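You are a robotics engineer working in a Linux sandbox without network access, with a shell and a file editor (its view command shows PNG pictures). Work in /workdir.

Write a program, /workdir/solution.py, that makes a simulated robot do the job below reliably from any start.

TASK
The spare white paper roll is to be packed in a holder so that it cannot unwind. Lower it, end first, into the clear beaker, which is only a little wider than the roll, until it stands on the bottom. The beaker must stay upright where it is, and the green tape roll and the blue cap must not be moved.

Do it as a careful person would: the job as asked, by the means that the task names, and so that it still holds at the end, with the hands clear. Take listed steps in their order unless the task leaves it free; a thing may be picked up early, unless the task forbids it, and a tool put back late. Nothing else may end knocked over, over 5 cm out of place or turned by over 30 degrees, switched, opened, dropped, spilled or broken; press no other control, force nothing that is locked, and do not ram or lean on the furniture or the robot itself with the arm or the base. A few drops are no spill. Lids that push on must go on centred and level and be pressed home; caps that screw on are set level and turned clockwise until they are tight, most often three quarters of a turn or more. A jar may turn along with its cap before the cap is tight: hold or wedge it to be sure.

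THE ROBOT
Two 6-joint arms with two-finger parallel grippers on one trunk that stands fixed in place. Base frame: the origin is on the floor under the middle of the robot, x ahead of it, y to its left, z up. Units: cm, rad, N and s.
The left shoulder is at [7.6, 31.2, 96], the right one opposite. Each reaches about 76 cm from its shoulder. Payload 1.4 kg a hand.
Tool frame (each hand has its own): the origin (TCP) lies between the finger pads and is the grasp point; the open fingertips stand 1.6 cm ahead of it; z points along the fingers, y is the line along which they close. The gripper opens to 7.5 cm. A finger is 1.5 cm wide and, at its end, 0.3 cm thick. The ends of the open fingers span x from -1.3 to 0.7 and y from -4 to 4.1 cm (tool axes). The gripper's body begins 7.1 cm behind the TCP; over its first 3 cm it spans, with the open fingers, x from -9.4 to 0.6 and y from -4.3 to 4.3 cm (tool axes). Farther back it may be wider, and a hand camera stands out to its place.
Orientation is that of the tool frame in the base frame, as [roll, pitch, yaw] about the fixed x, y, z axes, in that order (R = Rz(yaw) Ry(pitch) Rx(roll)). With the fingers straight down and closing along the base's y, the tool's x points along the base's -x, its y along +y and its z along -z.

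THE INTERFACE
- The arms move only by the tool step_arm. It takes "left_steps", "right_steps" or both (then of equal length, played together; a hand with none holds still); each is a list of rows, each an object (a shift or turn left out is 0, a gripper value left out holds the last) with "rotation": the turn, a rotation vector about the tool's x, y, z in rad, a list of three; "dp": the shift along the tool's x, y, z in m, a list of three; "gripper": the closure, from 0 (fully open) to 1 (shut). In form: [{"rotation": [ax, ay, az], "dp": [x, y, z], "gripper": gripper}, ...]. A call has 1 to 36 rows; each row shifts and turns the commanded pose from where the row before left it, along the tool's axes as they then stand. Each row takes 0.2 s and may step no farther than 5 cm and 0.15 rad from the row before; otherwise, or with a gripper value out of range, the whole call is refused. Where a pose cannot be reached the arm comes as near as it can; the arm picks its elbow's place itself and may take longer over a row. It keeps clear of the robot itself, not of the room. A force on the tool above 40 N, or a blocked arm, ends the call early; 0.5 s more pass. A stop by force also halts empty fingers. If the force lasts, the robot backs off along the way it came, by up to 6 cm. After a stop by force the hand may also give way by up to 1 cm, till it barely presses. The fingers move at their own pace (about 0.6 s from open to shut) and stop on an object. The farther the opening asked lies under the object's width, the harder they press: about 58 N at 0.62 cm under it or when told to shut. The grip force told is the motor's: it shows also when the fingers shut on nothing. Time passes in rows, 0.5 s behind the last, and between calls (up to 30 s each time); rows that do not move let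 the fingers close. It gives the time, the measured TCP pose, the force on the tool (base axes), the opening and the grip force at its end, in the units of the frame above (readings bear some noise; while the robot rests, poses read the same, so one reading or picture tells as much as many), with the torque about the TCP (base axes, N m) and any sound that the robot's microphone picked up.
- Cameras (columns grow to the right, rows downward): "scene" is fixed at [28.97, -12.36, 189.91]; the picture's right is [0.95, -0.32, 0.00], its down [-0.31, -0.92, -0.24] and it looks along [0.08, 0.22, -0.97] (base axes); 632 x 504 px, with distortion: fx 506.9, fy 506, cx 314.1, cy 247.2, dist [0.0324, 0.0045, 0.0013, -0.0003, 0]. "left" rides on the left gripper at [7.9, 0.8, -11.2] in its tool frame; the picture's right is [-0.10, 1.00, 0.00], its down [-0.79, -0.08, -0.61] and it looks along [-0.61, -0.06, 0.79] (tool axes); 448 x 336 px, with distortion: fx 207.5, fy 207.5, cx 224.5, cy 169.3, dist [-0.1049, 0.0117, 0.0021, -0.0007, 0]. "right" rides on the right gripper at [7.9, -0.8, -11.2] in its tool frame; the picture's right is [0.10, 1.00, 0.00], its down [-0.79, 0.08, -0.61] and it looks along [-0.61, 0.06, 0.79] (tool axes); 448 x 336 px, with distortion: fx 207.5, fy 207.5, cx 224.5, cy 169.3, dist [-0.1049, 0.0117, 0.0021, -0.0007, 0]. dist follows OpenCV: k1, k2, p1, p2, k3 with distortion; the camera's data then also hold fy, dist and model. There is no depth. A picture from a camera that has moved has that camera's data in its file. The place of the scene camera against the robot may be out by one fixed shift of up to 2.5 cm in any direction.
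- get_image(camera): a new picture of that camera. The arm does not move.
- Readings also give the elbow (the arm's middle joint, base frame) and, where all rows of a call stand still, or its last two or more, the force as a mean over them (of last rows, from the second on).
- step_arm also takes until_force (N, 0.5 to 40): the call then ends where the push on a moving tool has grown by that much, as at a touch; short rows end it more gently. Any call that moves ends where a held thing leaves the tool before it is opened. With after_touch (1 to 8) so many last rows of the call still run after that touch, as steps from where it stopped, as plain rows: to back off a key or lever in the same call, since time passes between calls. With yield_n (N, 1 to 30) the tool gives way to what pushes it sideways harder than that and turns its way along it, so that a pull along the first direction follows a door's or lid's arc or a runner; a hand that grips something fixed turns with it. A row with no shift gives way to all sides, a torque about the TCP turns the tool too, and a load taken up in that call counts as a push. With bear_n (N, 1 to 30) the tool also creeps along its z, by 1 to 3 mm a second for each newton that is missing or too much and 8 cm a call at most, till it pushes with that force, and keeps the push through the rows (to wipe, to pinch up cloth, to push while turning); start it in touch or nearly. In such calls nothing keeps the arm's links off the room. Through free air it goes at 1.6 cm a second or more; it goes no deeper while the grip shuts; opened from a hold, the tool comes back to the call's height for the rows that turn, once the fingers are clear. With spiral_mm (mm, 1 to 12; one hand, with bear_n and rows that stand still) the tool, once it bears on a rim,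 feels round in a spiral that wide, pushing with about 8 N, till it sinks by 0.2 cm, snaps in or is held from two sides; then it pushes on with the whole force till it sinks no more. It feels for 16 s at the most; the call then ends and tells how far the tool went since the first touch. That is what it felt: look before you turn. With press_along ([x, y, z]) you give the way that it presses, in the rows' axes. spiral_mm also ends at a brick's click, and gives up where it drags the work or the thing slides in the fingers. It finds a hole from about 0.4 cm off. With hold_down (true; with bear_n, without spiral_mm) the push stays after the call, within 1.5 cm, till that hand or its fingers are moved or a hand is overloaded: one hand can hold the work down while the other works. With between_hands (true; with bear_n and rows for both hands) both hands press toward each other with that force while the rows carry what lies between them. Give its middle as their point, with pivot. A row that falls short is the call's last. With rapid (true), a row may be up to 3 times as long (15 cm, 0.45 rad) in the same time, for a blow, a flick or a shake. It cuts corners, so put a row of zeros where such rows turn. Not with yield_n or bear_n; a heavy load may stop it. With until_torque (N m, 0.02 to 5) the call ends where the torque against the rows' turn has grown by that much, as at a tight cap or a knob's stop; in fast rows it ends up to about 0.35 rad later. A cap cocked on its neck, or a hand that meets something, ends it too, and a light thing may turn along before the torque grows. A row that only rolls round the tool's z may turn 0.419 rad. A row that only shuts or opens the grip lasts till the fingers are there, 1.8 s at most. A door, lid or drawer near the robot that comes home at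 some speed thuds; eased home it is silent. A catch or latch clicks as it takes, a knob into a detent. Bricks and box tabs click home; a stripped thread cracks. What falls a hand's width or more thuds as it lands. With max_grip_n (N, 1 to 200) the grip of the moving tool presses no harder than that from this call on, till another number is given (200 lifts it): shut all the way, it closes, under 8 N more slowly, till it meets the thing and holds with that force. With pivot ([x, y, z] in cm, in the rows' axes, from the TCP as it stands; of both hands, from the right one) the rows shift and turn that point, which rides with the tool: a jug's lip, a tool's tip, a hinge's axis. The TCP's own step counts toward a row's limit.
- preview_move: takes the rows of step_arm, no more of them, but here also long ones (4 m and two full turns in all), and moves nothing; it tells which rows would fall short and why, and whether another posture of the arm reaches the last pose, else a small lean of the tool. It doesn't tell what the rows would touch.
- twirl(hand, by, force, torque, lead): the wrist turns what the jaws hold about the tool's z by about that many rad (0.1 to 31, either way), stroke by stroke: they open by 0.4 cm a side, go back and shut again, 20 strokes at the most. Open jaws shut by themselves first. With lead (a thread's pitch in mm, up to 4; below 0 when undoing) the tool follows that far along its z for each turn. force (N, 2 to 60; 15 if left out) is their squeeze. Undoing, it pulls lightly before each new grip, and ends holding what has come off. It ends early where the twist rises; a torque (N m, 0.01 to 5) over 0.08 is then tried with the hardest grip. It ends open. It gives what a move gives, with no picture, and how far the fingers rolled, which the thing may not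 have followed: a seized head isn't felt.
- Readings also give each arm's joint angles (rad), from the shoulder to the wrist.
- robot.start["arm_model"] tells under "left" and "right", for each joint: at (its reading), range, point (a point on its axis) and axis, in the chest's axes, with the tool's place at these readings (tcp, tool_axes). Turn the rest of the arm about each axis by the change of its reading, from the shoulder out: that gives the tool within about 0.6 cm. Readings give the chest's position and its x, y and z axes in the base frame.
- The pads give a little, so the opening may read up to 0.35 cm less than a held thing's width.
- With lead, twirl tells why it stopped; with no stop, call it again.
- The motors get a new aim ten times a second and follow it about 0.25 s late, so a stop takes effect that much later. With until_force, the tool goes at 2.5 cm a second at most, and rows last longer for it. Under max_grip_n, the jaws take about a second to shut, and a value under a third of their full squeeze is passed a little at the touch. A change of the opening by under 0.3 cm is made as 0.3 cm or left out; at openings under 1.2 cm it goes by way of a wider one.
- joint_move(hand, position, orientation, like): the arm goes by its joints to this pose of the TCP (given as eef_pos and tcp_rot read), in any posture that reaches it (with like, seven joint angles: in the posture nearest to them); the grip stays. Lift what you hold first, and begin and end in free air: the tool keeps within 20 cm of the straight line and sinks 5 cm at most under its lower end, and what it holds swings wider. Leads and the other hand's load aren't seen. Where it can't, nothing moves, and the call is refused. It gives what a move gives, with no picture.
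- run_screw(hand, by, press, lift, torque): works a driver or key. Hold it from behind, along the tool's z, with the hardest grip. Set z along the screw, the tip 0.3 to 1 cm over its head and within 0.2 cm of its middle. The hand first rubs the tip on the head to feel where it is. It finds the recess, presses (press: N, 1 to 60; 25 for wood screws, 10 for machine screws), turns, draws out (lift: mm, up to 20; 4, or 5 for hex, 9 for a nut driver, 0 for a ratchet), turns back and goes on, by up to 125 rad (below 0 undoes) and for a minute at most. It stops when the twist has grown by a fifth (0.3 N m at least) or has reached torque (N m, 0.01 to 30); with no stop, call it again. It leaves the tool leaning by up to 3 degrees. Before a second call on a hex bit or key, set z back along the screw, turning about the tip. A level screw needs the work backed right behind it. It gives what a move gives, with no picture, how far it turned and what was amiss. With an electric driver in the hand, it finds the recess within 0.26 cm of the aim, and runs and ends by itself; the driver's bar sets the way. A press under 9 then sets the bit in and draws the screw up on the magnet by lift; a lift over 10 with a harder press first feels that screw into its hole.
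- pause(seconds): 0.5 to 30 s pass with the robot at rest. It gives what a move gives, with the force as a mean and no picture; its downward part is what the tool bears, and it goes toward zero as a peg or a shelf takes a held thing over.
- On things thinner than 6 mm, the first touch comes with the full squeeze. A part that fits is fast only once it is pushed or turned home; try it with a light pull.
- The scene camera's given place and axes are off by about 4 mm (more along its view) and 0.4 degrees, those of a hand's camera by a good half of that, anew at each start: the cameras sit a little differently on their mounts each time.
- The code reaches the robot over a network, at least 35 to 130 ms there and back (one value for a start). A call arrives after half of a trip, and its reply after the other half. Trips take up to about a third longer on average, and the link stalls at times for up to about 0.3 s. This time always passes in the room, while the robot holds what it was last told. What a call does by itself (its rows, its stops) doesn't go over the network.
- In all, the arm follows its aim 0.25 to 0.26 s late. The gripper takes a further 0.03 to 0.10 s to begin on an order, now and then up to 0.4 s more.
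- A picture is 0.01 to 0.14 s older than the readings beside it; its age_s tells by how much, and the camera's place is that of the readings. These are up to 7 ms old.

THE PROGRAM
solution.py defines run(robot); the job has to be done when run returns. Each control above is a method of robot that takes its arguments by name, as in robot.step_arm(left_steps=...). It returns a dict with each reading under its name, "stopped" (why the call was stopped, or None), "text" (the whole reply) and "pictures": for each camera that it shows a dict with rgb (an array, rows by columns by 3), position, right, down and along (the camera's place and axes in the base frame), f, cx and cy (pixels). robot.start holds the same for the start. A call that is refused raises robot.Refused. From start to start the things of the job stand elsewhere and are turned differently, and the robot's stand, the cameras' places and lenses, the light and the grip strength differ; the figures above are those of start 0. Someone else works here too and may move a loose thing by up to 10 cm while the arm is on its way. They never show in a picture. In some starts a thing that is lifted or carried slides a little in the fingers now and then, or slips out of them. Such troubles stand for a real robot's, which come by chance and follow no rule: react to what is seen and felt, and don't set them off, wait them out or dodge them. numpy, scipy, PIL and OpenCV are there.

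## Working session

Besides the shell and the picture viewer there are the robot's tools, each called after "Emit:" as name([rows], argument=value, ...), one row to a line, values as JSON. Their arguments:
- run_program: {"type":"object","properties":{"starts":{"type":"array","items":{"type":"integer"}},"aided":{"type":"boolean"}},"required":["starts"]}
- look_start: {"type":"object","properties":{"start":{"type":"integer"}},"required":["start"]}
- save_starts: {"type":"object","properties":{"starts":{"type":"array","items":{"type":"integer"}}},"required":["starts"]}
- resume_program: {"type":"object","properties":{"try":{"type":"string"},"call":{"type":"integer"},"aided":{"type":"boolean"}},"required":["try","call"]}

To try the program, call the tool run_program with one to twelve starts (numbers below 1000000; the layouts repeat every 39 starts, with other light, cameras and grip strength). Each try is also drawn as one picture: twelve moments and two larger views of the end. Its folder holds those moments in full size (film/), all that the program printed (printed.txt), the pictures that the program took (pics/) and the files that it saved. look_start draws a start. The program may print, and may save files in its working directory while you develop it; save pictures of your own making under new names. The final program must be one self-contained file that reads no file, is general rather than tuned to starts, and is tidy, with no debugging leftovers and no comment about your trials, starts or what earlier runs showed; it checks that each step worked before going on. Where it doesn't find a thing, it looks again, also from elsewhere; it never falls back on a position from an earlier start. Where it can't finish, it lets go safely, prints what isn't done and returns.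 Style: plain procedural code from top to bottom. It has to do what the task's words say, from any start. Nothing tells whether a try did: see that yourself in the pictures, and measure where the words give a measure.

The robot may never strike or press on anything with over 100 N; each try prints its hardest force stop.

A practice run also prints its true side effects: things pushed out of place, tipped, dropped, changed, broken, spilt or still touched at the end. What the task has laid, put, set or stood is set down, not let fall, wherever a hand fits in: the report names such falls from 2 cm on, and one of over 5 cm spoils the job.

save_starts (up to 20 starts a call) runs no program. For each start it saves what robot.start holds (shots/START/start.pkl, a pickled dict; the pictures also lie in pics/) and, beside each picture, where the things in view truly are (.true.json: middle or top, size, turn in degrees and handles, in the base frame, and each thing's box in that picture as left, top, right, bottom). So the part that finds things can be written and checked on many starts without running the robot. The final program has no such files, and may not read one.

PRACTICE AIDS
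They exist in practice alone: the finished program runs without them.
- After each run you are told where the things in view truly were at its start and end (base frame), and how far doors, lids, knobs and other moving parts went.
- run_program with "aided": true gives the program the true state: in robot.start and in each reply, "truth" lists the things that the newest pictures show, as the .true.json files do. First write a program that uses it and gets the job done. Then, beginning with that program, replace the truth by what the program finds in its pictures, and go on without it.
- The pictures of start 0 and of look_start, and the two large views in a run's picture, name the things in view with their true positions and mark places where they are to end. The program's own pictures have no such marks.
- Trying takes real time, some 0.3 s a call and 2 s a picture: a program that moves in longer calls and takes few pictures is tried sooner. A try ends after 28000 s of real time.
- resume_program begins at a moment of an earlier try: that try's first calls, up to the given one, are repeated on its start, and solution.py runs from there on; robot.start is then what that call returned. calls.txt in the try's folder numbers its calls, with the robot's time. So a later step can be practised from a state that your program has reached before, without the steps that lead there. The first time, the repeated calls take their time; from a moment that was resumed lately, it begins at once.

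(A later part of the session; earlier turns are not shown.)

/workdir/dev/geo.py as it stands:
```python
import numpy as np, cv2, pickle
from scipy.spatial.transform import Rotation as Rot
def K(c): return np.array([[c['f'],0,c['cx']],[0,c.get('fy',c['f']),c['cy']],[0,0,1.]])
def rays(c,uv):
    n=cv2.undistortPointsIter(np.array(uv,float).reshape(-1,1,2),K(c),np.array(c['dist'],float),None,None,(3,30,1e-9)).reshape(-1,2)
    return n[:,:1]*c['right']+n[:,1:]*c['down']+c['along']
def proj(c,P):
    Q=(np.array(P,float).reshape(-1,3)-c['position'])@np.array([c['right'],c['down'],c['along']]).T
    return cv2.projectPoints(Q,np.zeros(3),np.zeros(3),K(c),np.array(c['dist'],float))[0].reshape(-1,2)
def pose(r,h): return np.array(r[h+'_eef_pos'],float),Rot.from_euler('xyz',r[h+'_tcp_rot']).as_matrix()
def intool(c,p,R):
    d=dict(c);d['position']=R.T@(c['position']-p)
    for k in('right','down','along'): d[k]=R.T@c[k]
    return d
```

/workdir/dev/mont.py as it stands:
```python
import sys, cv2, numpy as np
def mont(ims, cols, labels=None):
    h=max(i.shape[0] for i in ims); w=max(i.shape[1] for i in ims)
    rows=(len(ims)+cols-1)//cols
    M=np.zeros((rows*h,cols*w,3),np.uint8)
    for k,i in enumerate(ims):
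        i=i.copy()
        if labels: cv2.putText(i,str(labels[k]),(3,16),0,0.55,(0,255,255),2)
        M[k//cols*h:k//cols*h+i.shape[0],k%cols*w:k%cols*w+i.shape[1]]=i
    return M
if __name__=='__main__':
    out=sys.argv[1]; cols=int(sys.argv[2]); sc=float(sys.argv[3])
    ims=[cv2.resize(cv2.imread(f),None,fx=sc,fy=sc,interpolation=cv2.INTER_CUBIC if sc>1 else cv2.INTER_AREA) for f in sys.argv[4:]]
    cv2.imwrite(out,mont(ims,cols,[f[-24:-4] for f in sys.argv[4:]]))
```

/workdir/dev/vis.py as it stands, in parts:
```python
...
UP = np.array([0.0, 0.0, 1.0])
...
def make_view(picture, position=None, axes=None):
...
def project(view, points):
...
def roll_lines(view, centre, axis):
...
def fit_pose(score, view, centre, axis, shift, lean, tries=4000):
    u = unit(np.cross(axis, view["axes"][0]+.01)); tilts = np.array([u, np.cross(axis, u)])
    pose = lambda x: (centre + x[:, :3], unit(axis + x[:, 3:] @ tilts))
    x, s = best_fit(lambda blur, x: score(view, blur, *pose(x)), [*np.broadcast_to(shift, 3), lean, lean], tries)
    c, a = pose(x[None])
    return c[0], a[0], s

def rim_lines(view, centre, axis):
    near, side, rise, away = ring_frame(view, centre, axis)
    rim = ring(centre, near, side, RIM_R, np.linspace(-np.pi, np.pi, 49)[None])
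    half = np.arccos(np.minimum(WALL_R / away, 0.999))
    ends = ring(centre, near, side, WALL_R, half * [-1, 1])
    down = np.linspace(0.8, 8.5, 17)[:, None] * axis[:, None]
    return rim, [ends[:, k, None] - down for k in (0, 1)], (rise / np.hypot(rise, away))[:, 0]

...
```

View /workdir/dev/m.png

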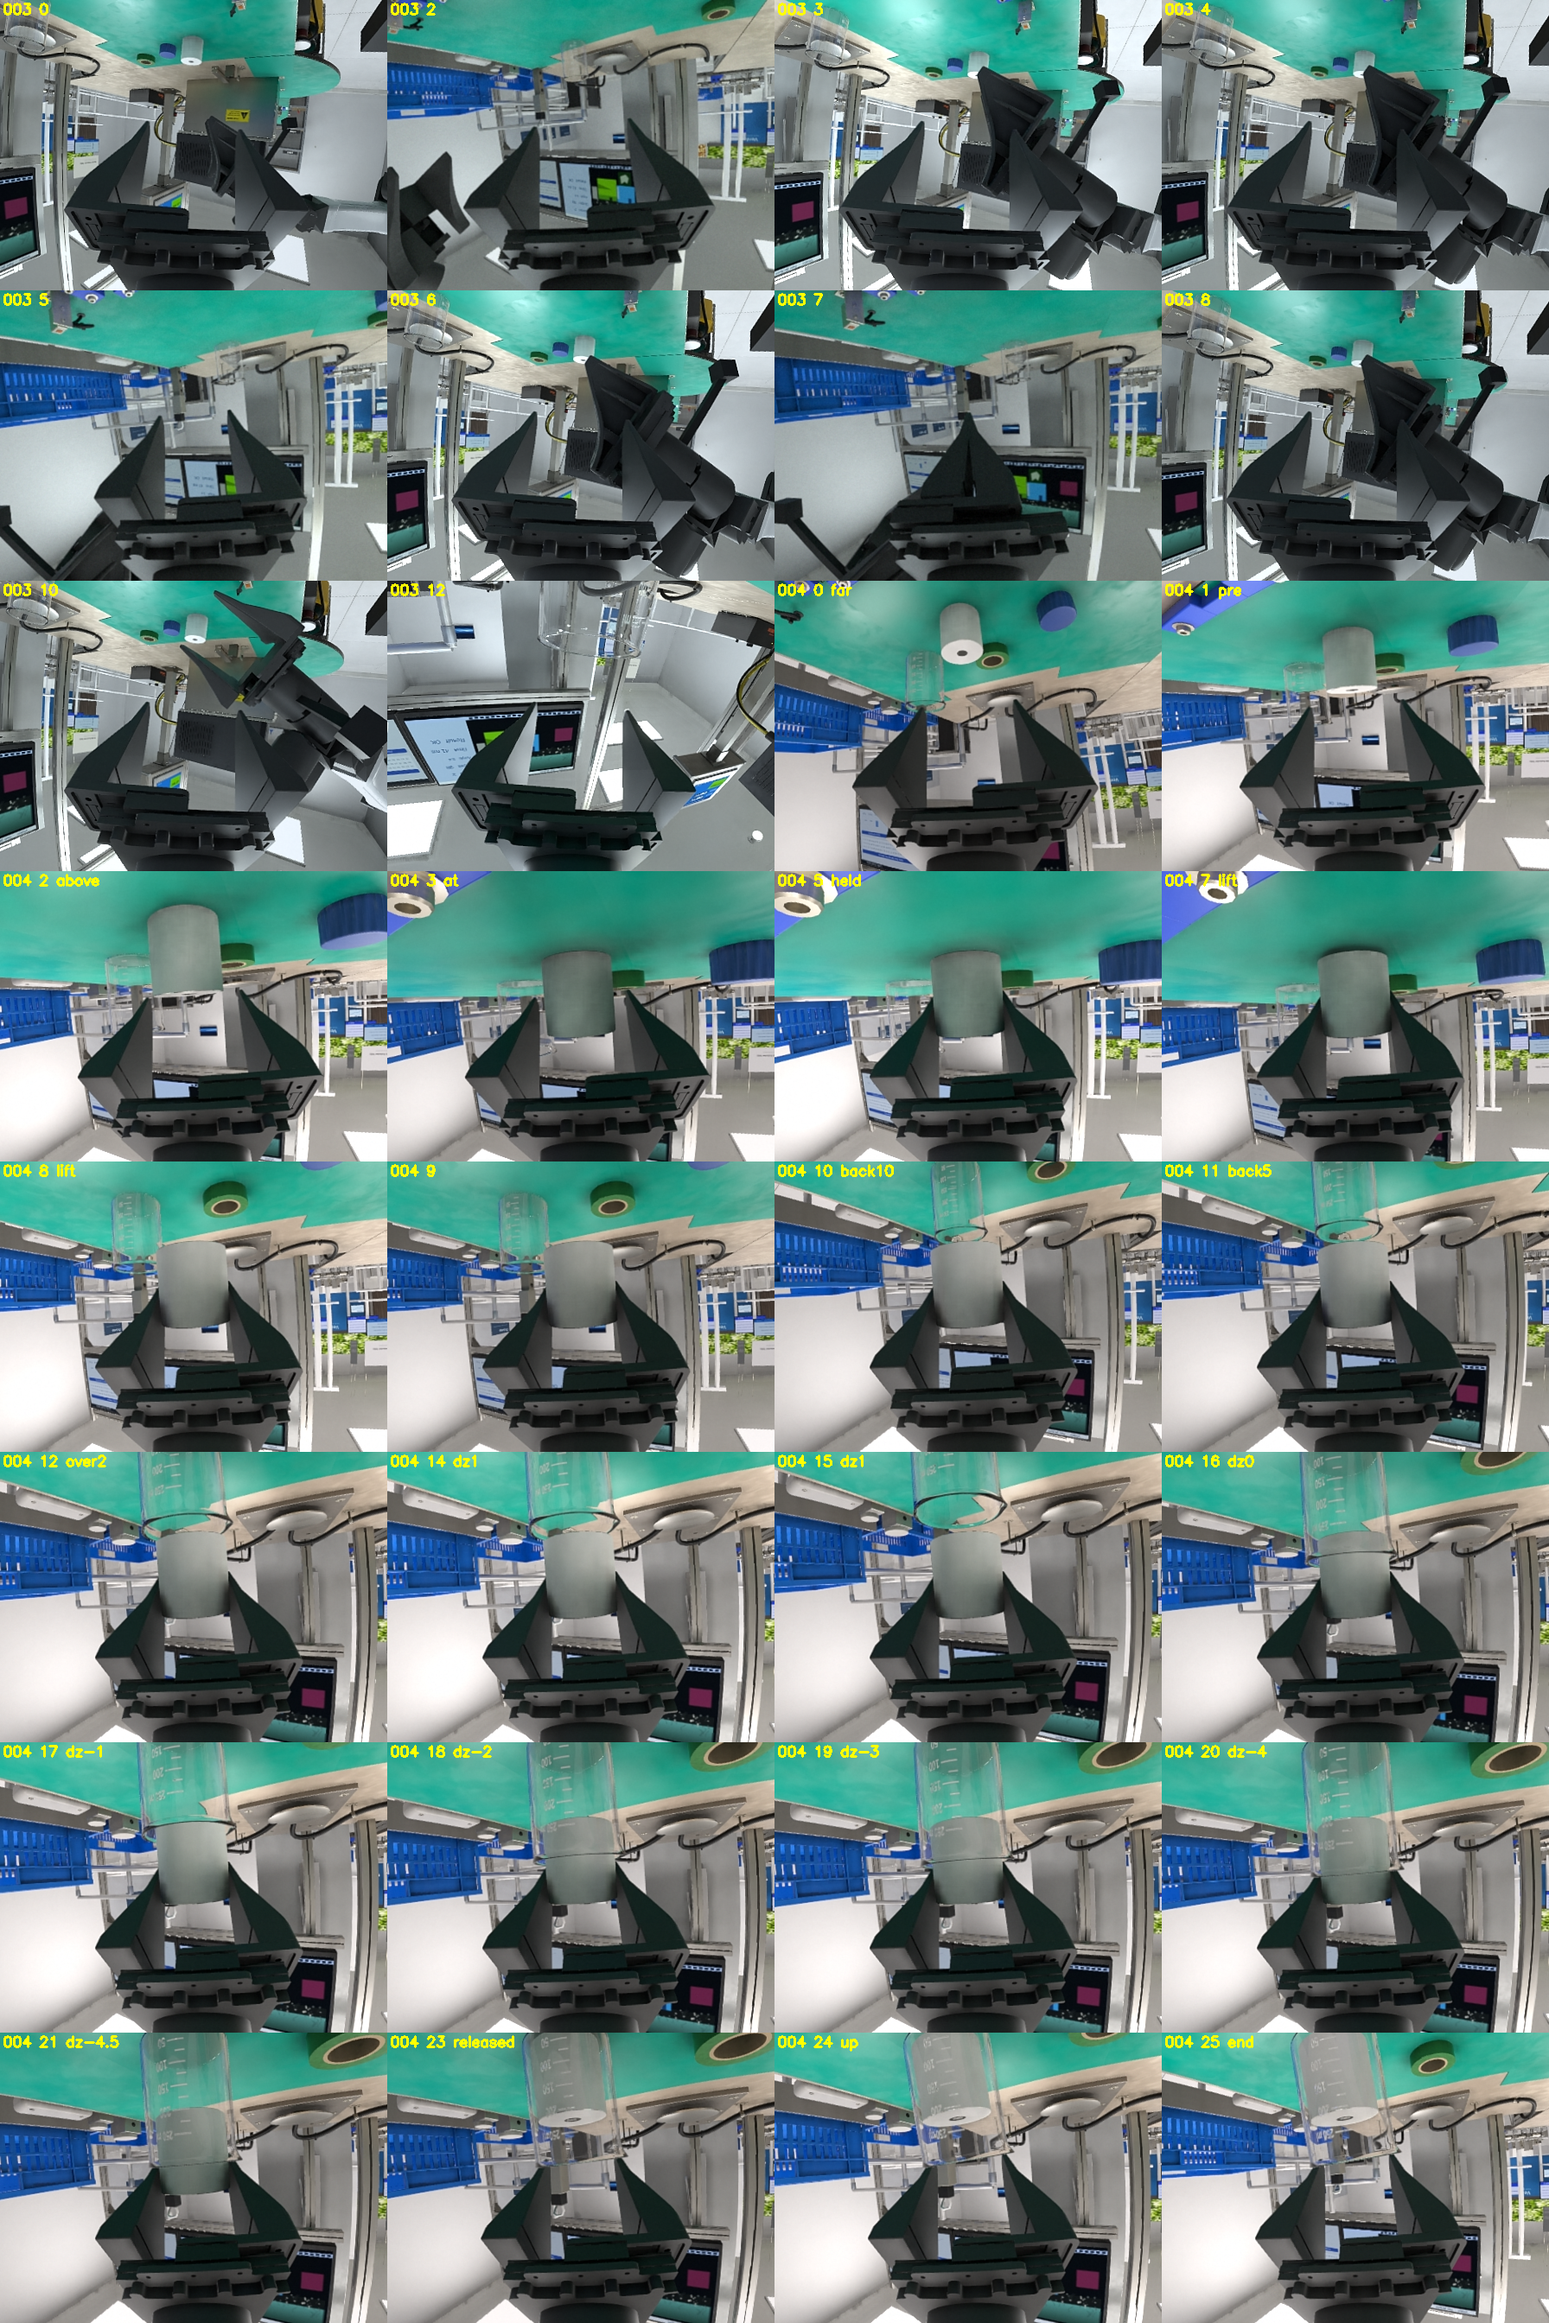

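```bash
cd /workdir; cat > dev/t_hand.py <<'E'
import sys,pickle,json,time;sys.path.insert(0,'dev')
from vis import *
from mont import mont
from geo import pose
np.set_printoptions(precision=2,suppress=True,linewidth=200)
L=pickle.load(open('runs/004_start27/log.pkl','rb'))
def draw(im,v,lines,col,S=3):
    for l in lines:
        px=project(v,l)[0]
        for p in px: cv2.circle(im,(int((p[0]+.5)*S*8-4),int((p[1]+.5)*S*8-4)),10,col,-1,cv2.LINE_AA,3)
ims=[];lab=[]
for k,e in enumerate(L):
    if e['cam']=='scene':continue
    v=make_view(e['pic']);T={t['name']:t for t in e['r']['truth']};p,R=pose(e['last'],'left')
    tr=np.array(T['paper roll']['centre']);b=T['lab beaker'];y=np.radians(b['yaw']);tb=np.array(b['centre'])+[.2*np.cos(y),.2*np.sin(y),4.8]
    t0=time.time()
    c,a,s=fit_pose(roll_score,v,tr+[0,0,1],UP,2.5,.15)
    t1=time.time()
    cb,ab,sb=fit_pose(beaker_score,v,tb+[0,0,1],UP,2.5,.12)
    print(k,e['tag'],'roll',c-tr,a[:2],'%.2f'%s,'tool',R.T@(c-p),R.T@a,'| bk',cb-tb,ab[:2],'%.2f'%sb,'%.1f %.1f'%(t1-t0,time.time()-t1),'tilt',T['paper roll']['tilt'])
    im=cv2.resize(e['pic']['rgb'][...,::-1],None,fx=3,fy=3,interpolation=cv2.INTER_CUBIC)
    top,tn,tf,fn,sides,*_=roll_lines(v,c[None],a[None]);draw(im,v,[tn,fn,*sides],(0,0,255))
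    rim,sides,_=rim_lines(v,cb[None],ab[None]);draw(im,v,[rim,*sides],(0,255,255))
    ims.append(im[:620,420:900]);lab.append(k)
cv2.imwrite('dev/m.png',mont(ims[:16],4,lab[:16]))
E
python3 dev/t_hand.py
```

```text
0 far roll [ 0.73 -1.15  1.24] [-0.05  0.03] 2.61 tool [ 3.56 -0.7  15.19] [-0.66  0.02 -0.75] | bk [-0.4  -0.94  1.74] [-0.04  0.04] 1.75 0.9 0.6 tilt 0
1 pre roll [ 0.49 -0.53  1.59] [-0.07  0.03] 1.78 tool [ 1.73 -0.35  8.41] [-0.82  0.01 -0.57] | bk [-1.65 -2.53 -0.47] [-0.02 -0.01] 1.97 0.7 0.4 tilt 0
2 above roll [ 0.22 -0.33  1.33] [ 0.02 -0.  ] 1.38 tool [ 3.28 -0.25  2.67] [-0.87  0.   -0.49] | bk [1.43 1.24 2.89] [-0.13  0.03] 1.34 0.6 0.5 tilt 0
3 at roll [ 0.2  -0.14  1.23] [-0.01  0.  ] 1.33 tool [ 0.67 -0.09  1.3 ] [-0.86 -0.   -0.51] | bk [-1.27 -0.96 -0.52] [ 0.03 -0.03] 0.75 0.9 0.6 tilt 0
5 held roll [ 0.25 -0.07  1.17] [-0.02  0.  ] 1.26 tool [0.64 0.11 1.28] [-0.86 -0.01 -0.51] | bk [ 1.06 -1.86  0.59] [-0.05  0.08] 0.82 0.9 0.6 tilt 0
7 lift roll [ 0.33 -0.15  1.3 ] [ 0.02 -0.01] 1.37 tool [0.65 0.15 1.31] [-0.84 -0.   -0.54] | bk [-0.1  -1.34 -0.8 ] [ 0.06 -0.01] 0.71 0.6 0.5 tilt 4
8 lift roll [ 0.22 -0.14  1.22] [ 0.01 -0.  ] 1.01 tool [ 0.7  -0.03  1.27] [-0.84 -0.   -0.54] | bk [ 0.18 -1.12  1.94] [-0.1  -0.01] 1.46 0.7 0.5 tilt 3
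9  roll [ 0.25 -0.05  1.22] [ 0.01 -0.  ] 0.98 tool [0.7  0.07 1.26] [-0.84 -0.   -0.54] | bk [ 1.02 -2.46  1.72] [-0.12 -0.05] 1.32 0.8 0.7 tilt 3
10 back10 roll [ 0.2  -0.47  1.27] [-0.02 -0.  ] 0.93 tool [0.64 0.09 1.32] [-0.85 -0.01 -0.53] | bk [-0.19 -0.78  1.95] [-0.03  0.01] 2.12 0.9 0.5 tilt 1
11 back5 roll [ 0.12 -0.22  1.29] [-0.01  0.02] 0.94 tool [0.69 0.03 1.26] [-0.86  0.01 -0.52] | bk [ 0.21 -0.49  1.63] [-0.05  0.02] 2.23 0.7 0.6 tilt 0
12 over2 roll [ 0.28 -0.16 -0.03] [ 0.1  -0.05] 0.72 tool [1.97 0.02 2.03] [-0.91 -0.   -0.41] | bk [ 0.8  -0.48  0.91] [ 0.06 -0.04] 1.73 0.9 0.7 tilt 1
14 dz1 roll [ 0.21 -0.26 -0.17] [ 0.1  -0.05] 0.77 tool [2.01 0.12 2.09] [-0.91 -0.   -0.41] | bk [0.15 0.03 1.17] [ 0.05 -0.07] 1.87 1.0 0.6 tilt 1
15 dz1 roll [ 0.22 -0.31  1.41] [-0.02  0.02] 0.88 tool [0.63 0.12 1.32] [-0.86  0.02 -0.51] | bk [ 0.3  -0.29  1.47] [-0.05  0.04] 1.80 0.7 0.6 tilt 0
16 dz0 roll [ 0.16 -0.33  1.51] [-0.01  0.  ] 0.76 tool [0.7  0.14 1.23] [-0.85 -0.   -0.53] | bk [ 1.92 -1.37  0.68] [ 0.12 -0.08] 1.99 0.8 0.5 tilt 2
17 dz-1 roll [ 0.22 -0.4   1.49] [-0.02  0.04] 0.84 tool [0.81 0.1  1.46] [-0.85  0.03 -0.53] | bk [ 0.59 -0.59  1.01] [ 0.04 -0.02] 1.56 0.8 0.5 tilt 1
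18 dz-2 roll [ 0.15 -0.35  1.49] [-0.03  0.  ] 0.95 tool [0.93 0.12 1.4 ] [-0.84 -0.01 -0.54] | bk [ 0.98 -0.87  1.07] [ 0.06 -0.05] 2.39 0.8 0.6 tilt 0
19 dz-3 roll [ 0.17 -0.39  1.47] [-0.04  0.01] 0.89 tool [0.92 0.12 1.41] [-0.84 -0.01 -0.54] | bk [ 0.88 -0.95  1.15] [ 0.03 -0.03] 2.64 0.9 0.5 tilt 0
20 dz-4 roll [ 0.17 -0.36  1.41] [-0.05  0.02] 0.78 tool [ 0.87 -0.01  1.42] [-0.83 -0.   -0.55] | bk [ 0.07 -0.15  1.5 ] [-0.03  0.04] 1.54 0.8 0.6 tilt 1
21 dz-4.5 roll [ 0.22 -0.33  1.39] [-0.01  0.02] 0.75 tool [ 0.89 -0.02  1.5 ] [-0.86  0.02 -0.5 ] | bk [ 0.08 -0.22  1.46] [-0.06  0.03] 1.52 0.9 0.6 tilt 2
23 released roll [ 0.37 -0.46  1.4 ] [-0.03  0.05] 1.24 tool [ 5.63 -0.39  4.46] [-0.85  0.04 -0.52] | bk [ 0.11 -0.23  1.54] [-0.04  0.06] 1.63 0.9 0.7 tilt 2
24 up roll [ 0.53 -0.51  1.39] [0.02 0.07] 1.31 tool [ 5.68 -0.69  4.62] [-0.85  0.08 -0.52] | bk [ 0.41 -0.17  1.53] [0.   0.05] 1.58 0.9 0.6 tilt 6
25 end roll [ 0.44 -0.68  1.32] [0.04 0.06] 1.36 tool [ 5.74 -0.73  4.67] [-0.85  0.08 -0.52] | bk [ 0.46 -0.41  1.36] [-0.01  0.06] 1.70 0.9 0.6 tilt 6
```

View /workdir/dev/m.png

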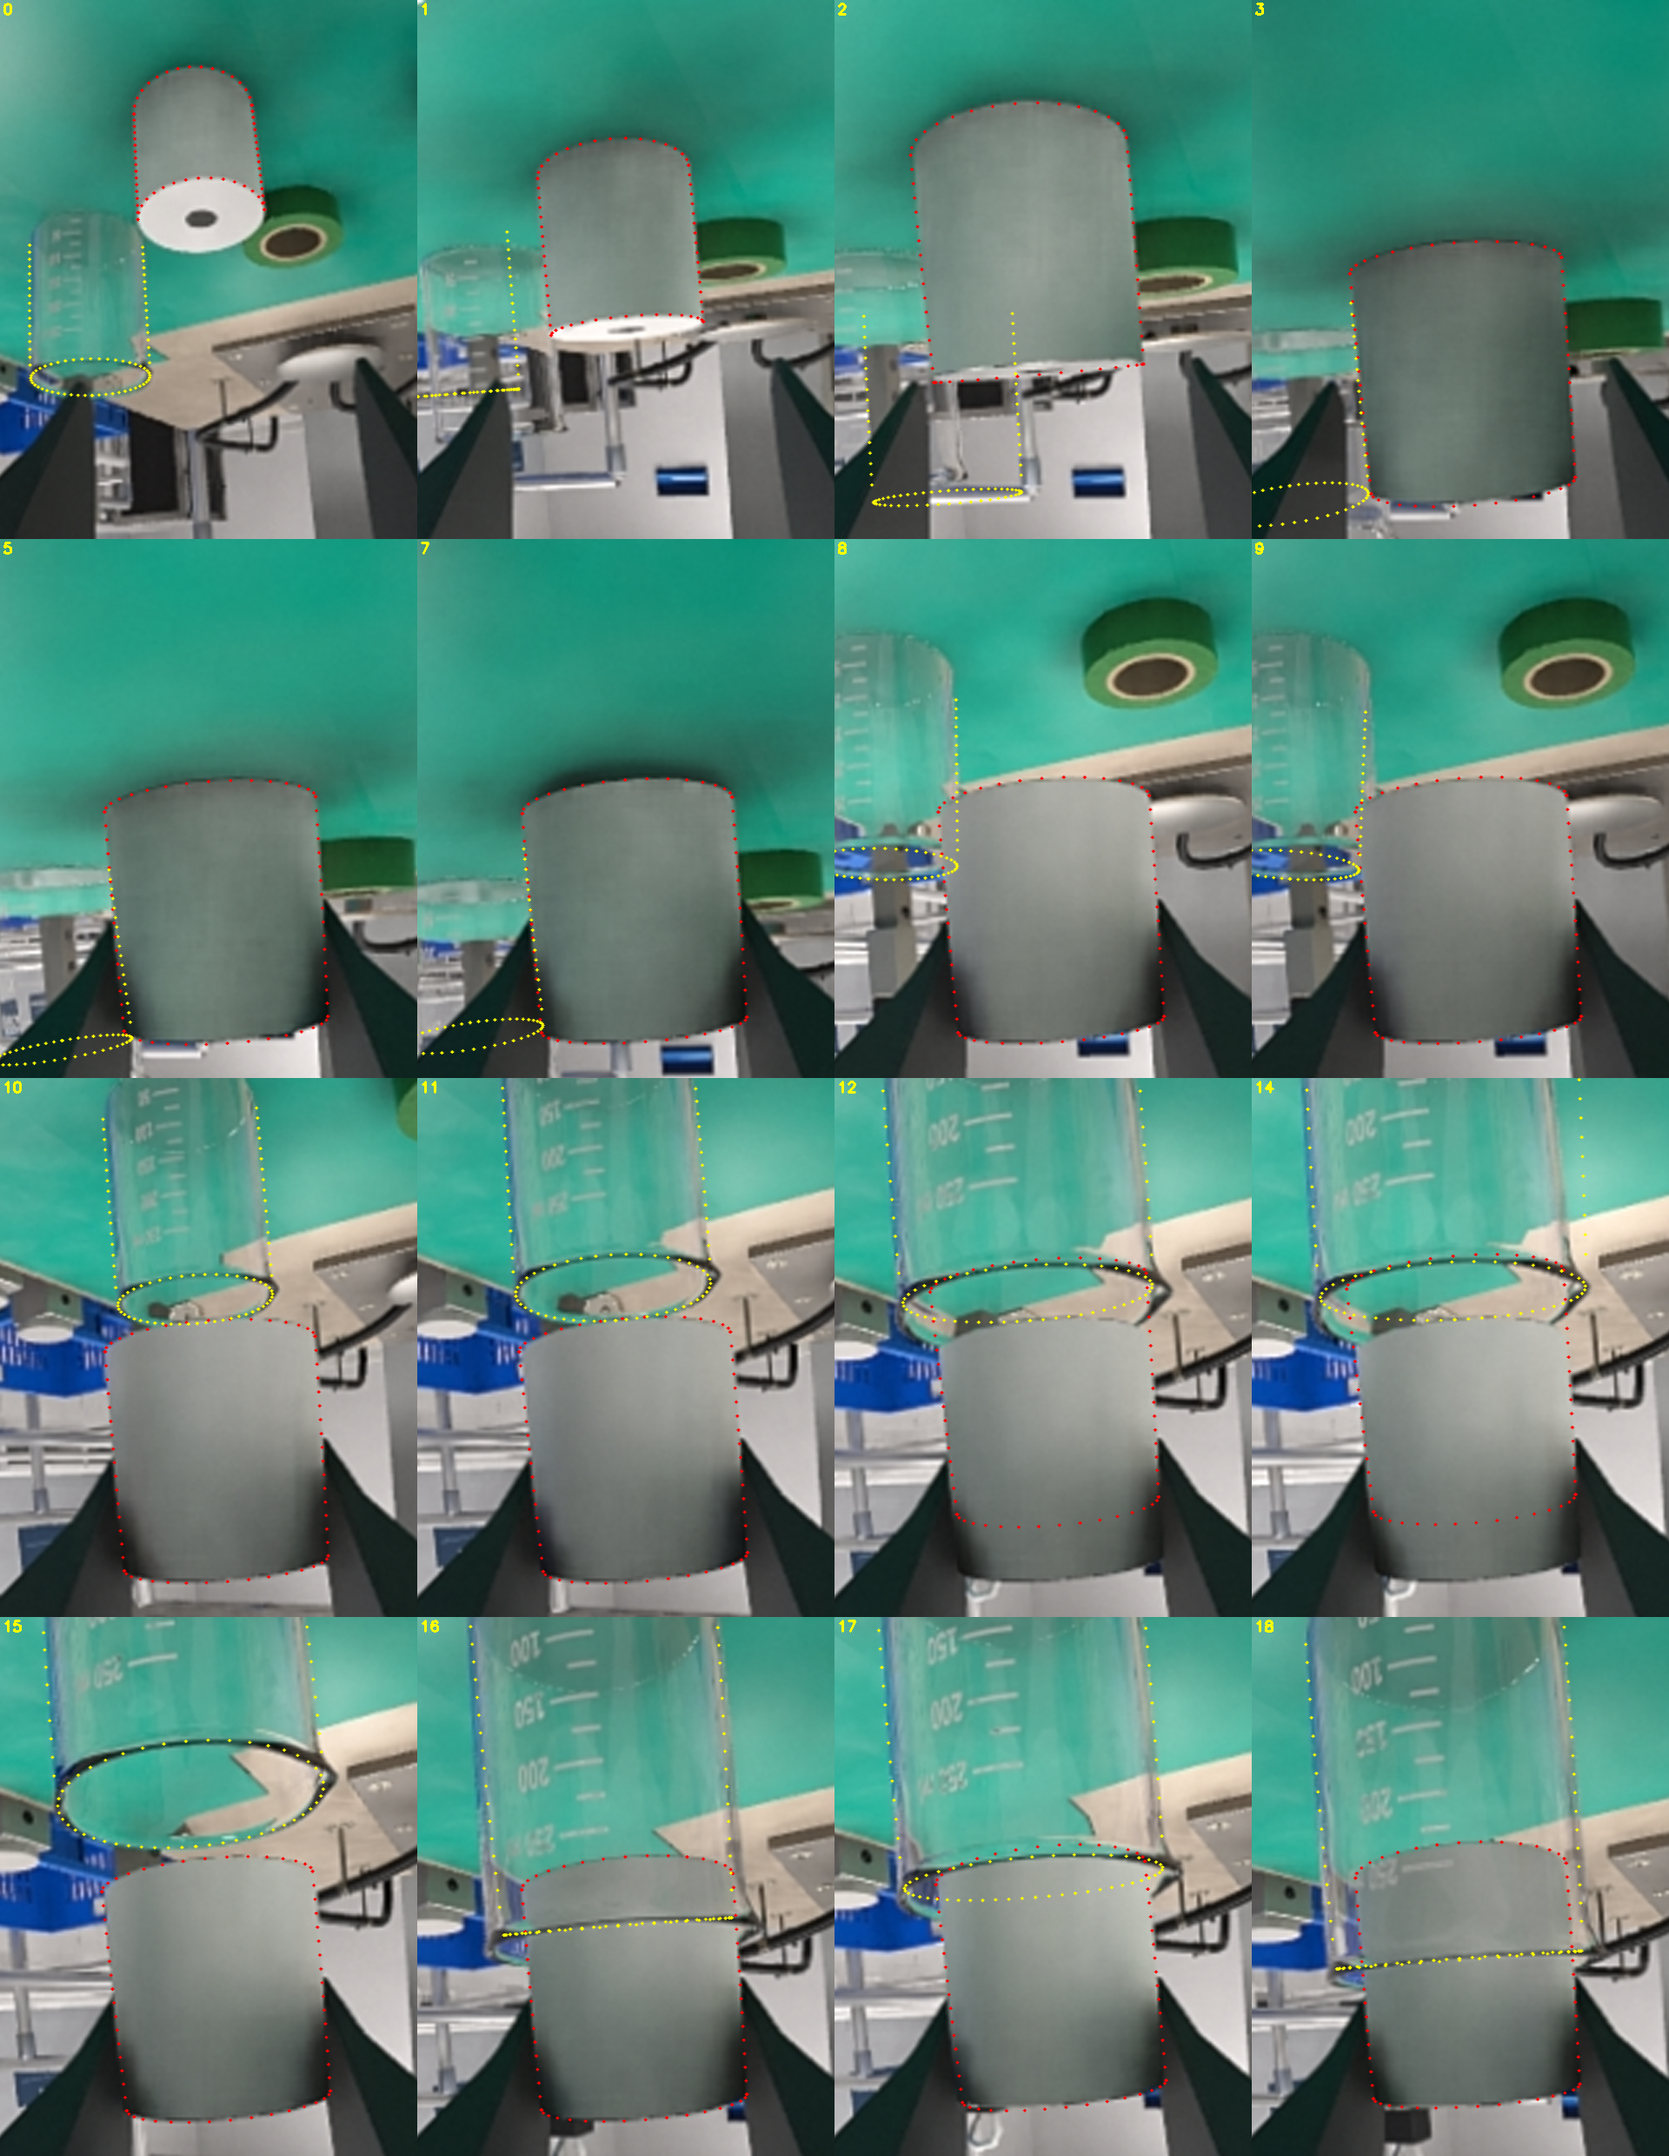

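```bash
cd /workdir; python3 - <<'E'
import pickle,numpy as np,sys,cv2
sys.path.insert(0,'dev')
from mont import mont
from geo import *
ims=[]
for run,ks in (('003_start14',[13,1]),('004_start27',[4,13,22,26])):
    L=pickle.load(open(f'runs/{run}/log.pkl','rb'))
    for k in ks:
        e=L[k];b=[t for t in e['r']['truth'] if t['name']=='lab beaker'][0]
        u,v=proj(e['pic'],b['centre'])[0].astype(int)
        ims.append(cv2.resize(e['pic']['rgb'][v-65:v+65,u-75:u+55,::-1],None,fx=4,fy=4,interpolation=cv2.INTER_CUBIC))
L=pickle.load(open(f'runs/003_start14/log.pkl','rb'))
ims.append(cv2.resize(L[12]['pic']['rgb'][:173,140:313,::-1],None,fx=3,fy=3,interpolation=cv2.INTER_CUBIC))
cv2.imwrite('dev/m.png',mont(ims,4))
E
```

```text
(no output)
```

View /workdir/dev/m.png

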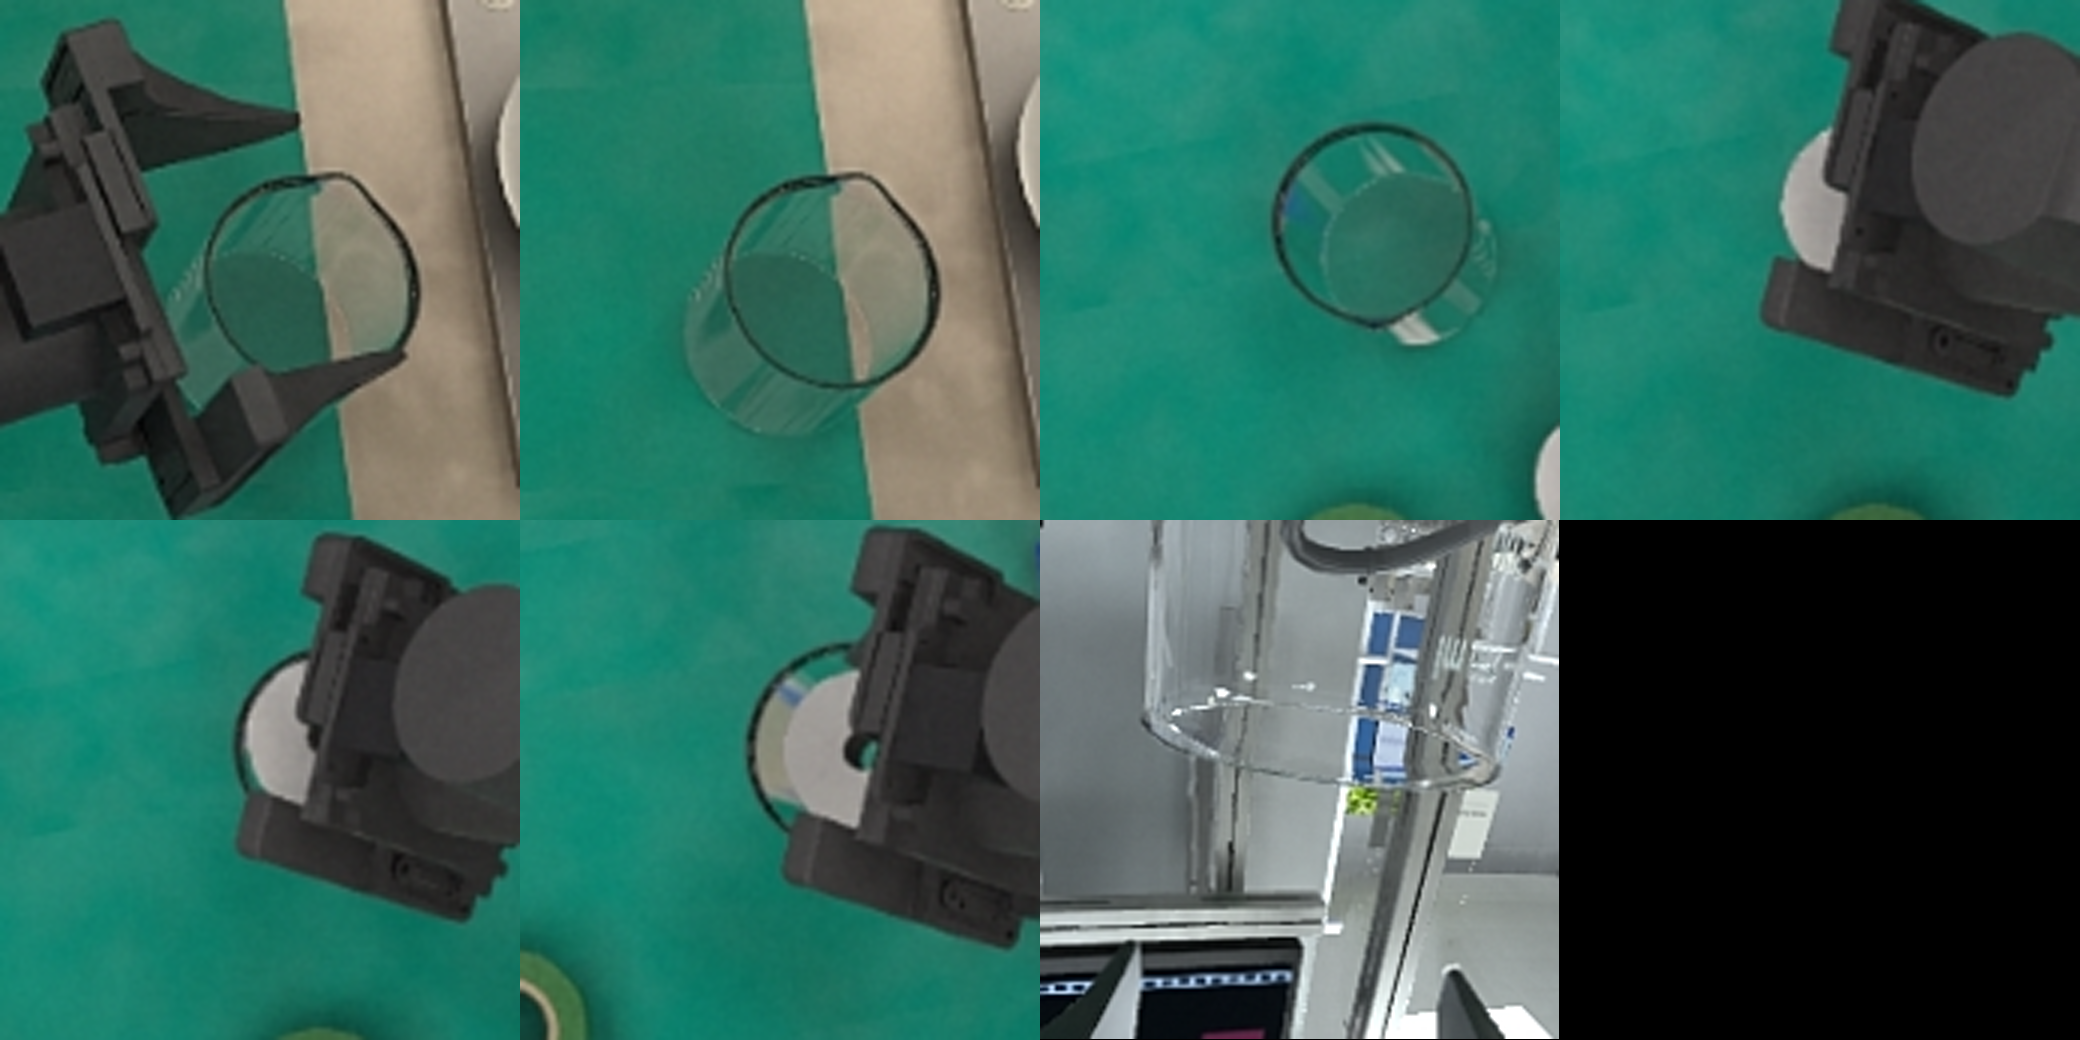

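```bash
cd /workdir; cat > dev/f3.py <<'E'
import sys;sys.path.insert(0,'dev')
from geo import *
from mont import mont
ims=[]
for run,k in (('004_start27',0),('003_start14',12),('003_start14',0)):
    e=pickle.load(open(f'runs/{run}/log.pkl','rb'))[k];h=e['cam']
    c=intool(e['pic'],*pose(e['last'],h));S=7
    im=cv2.resize((255*(c['rgb'][...,::-1]/255.)**.6).astype(np.uint8),None,fx=S,fy=S,interpolation=cv2.INTER_CUBIC)
    for s in(-1,1):
        for pts,col in (([(0.7-.105*z,s*3.75,z) for z in np.arange(1.6,-6,-1)],(0,0,255)),([(.55,s*3.75,1.6),(-1,s*3.75,1.6),(-3.4,s*3.75,-2)],(0,255,0)),([(0.7-.105*z,s*(3.75+t),z) for z,t in((1.6,.25),(-1.2,.5),(-5,1.8))],(0,255,255))):
            for p in proj(c,pts): cv2.circle(im,(int((p[0]+.5)*S),int((p[1]+.5)*S)),3,col,-1)
    ims.append(im[125*S:255*S,70*S:380*S])
cv2.imwrite('dev/m.png',mont(ims[:2],1))
E
python3 dev/f3.py
```

```text
(no output)
```

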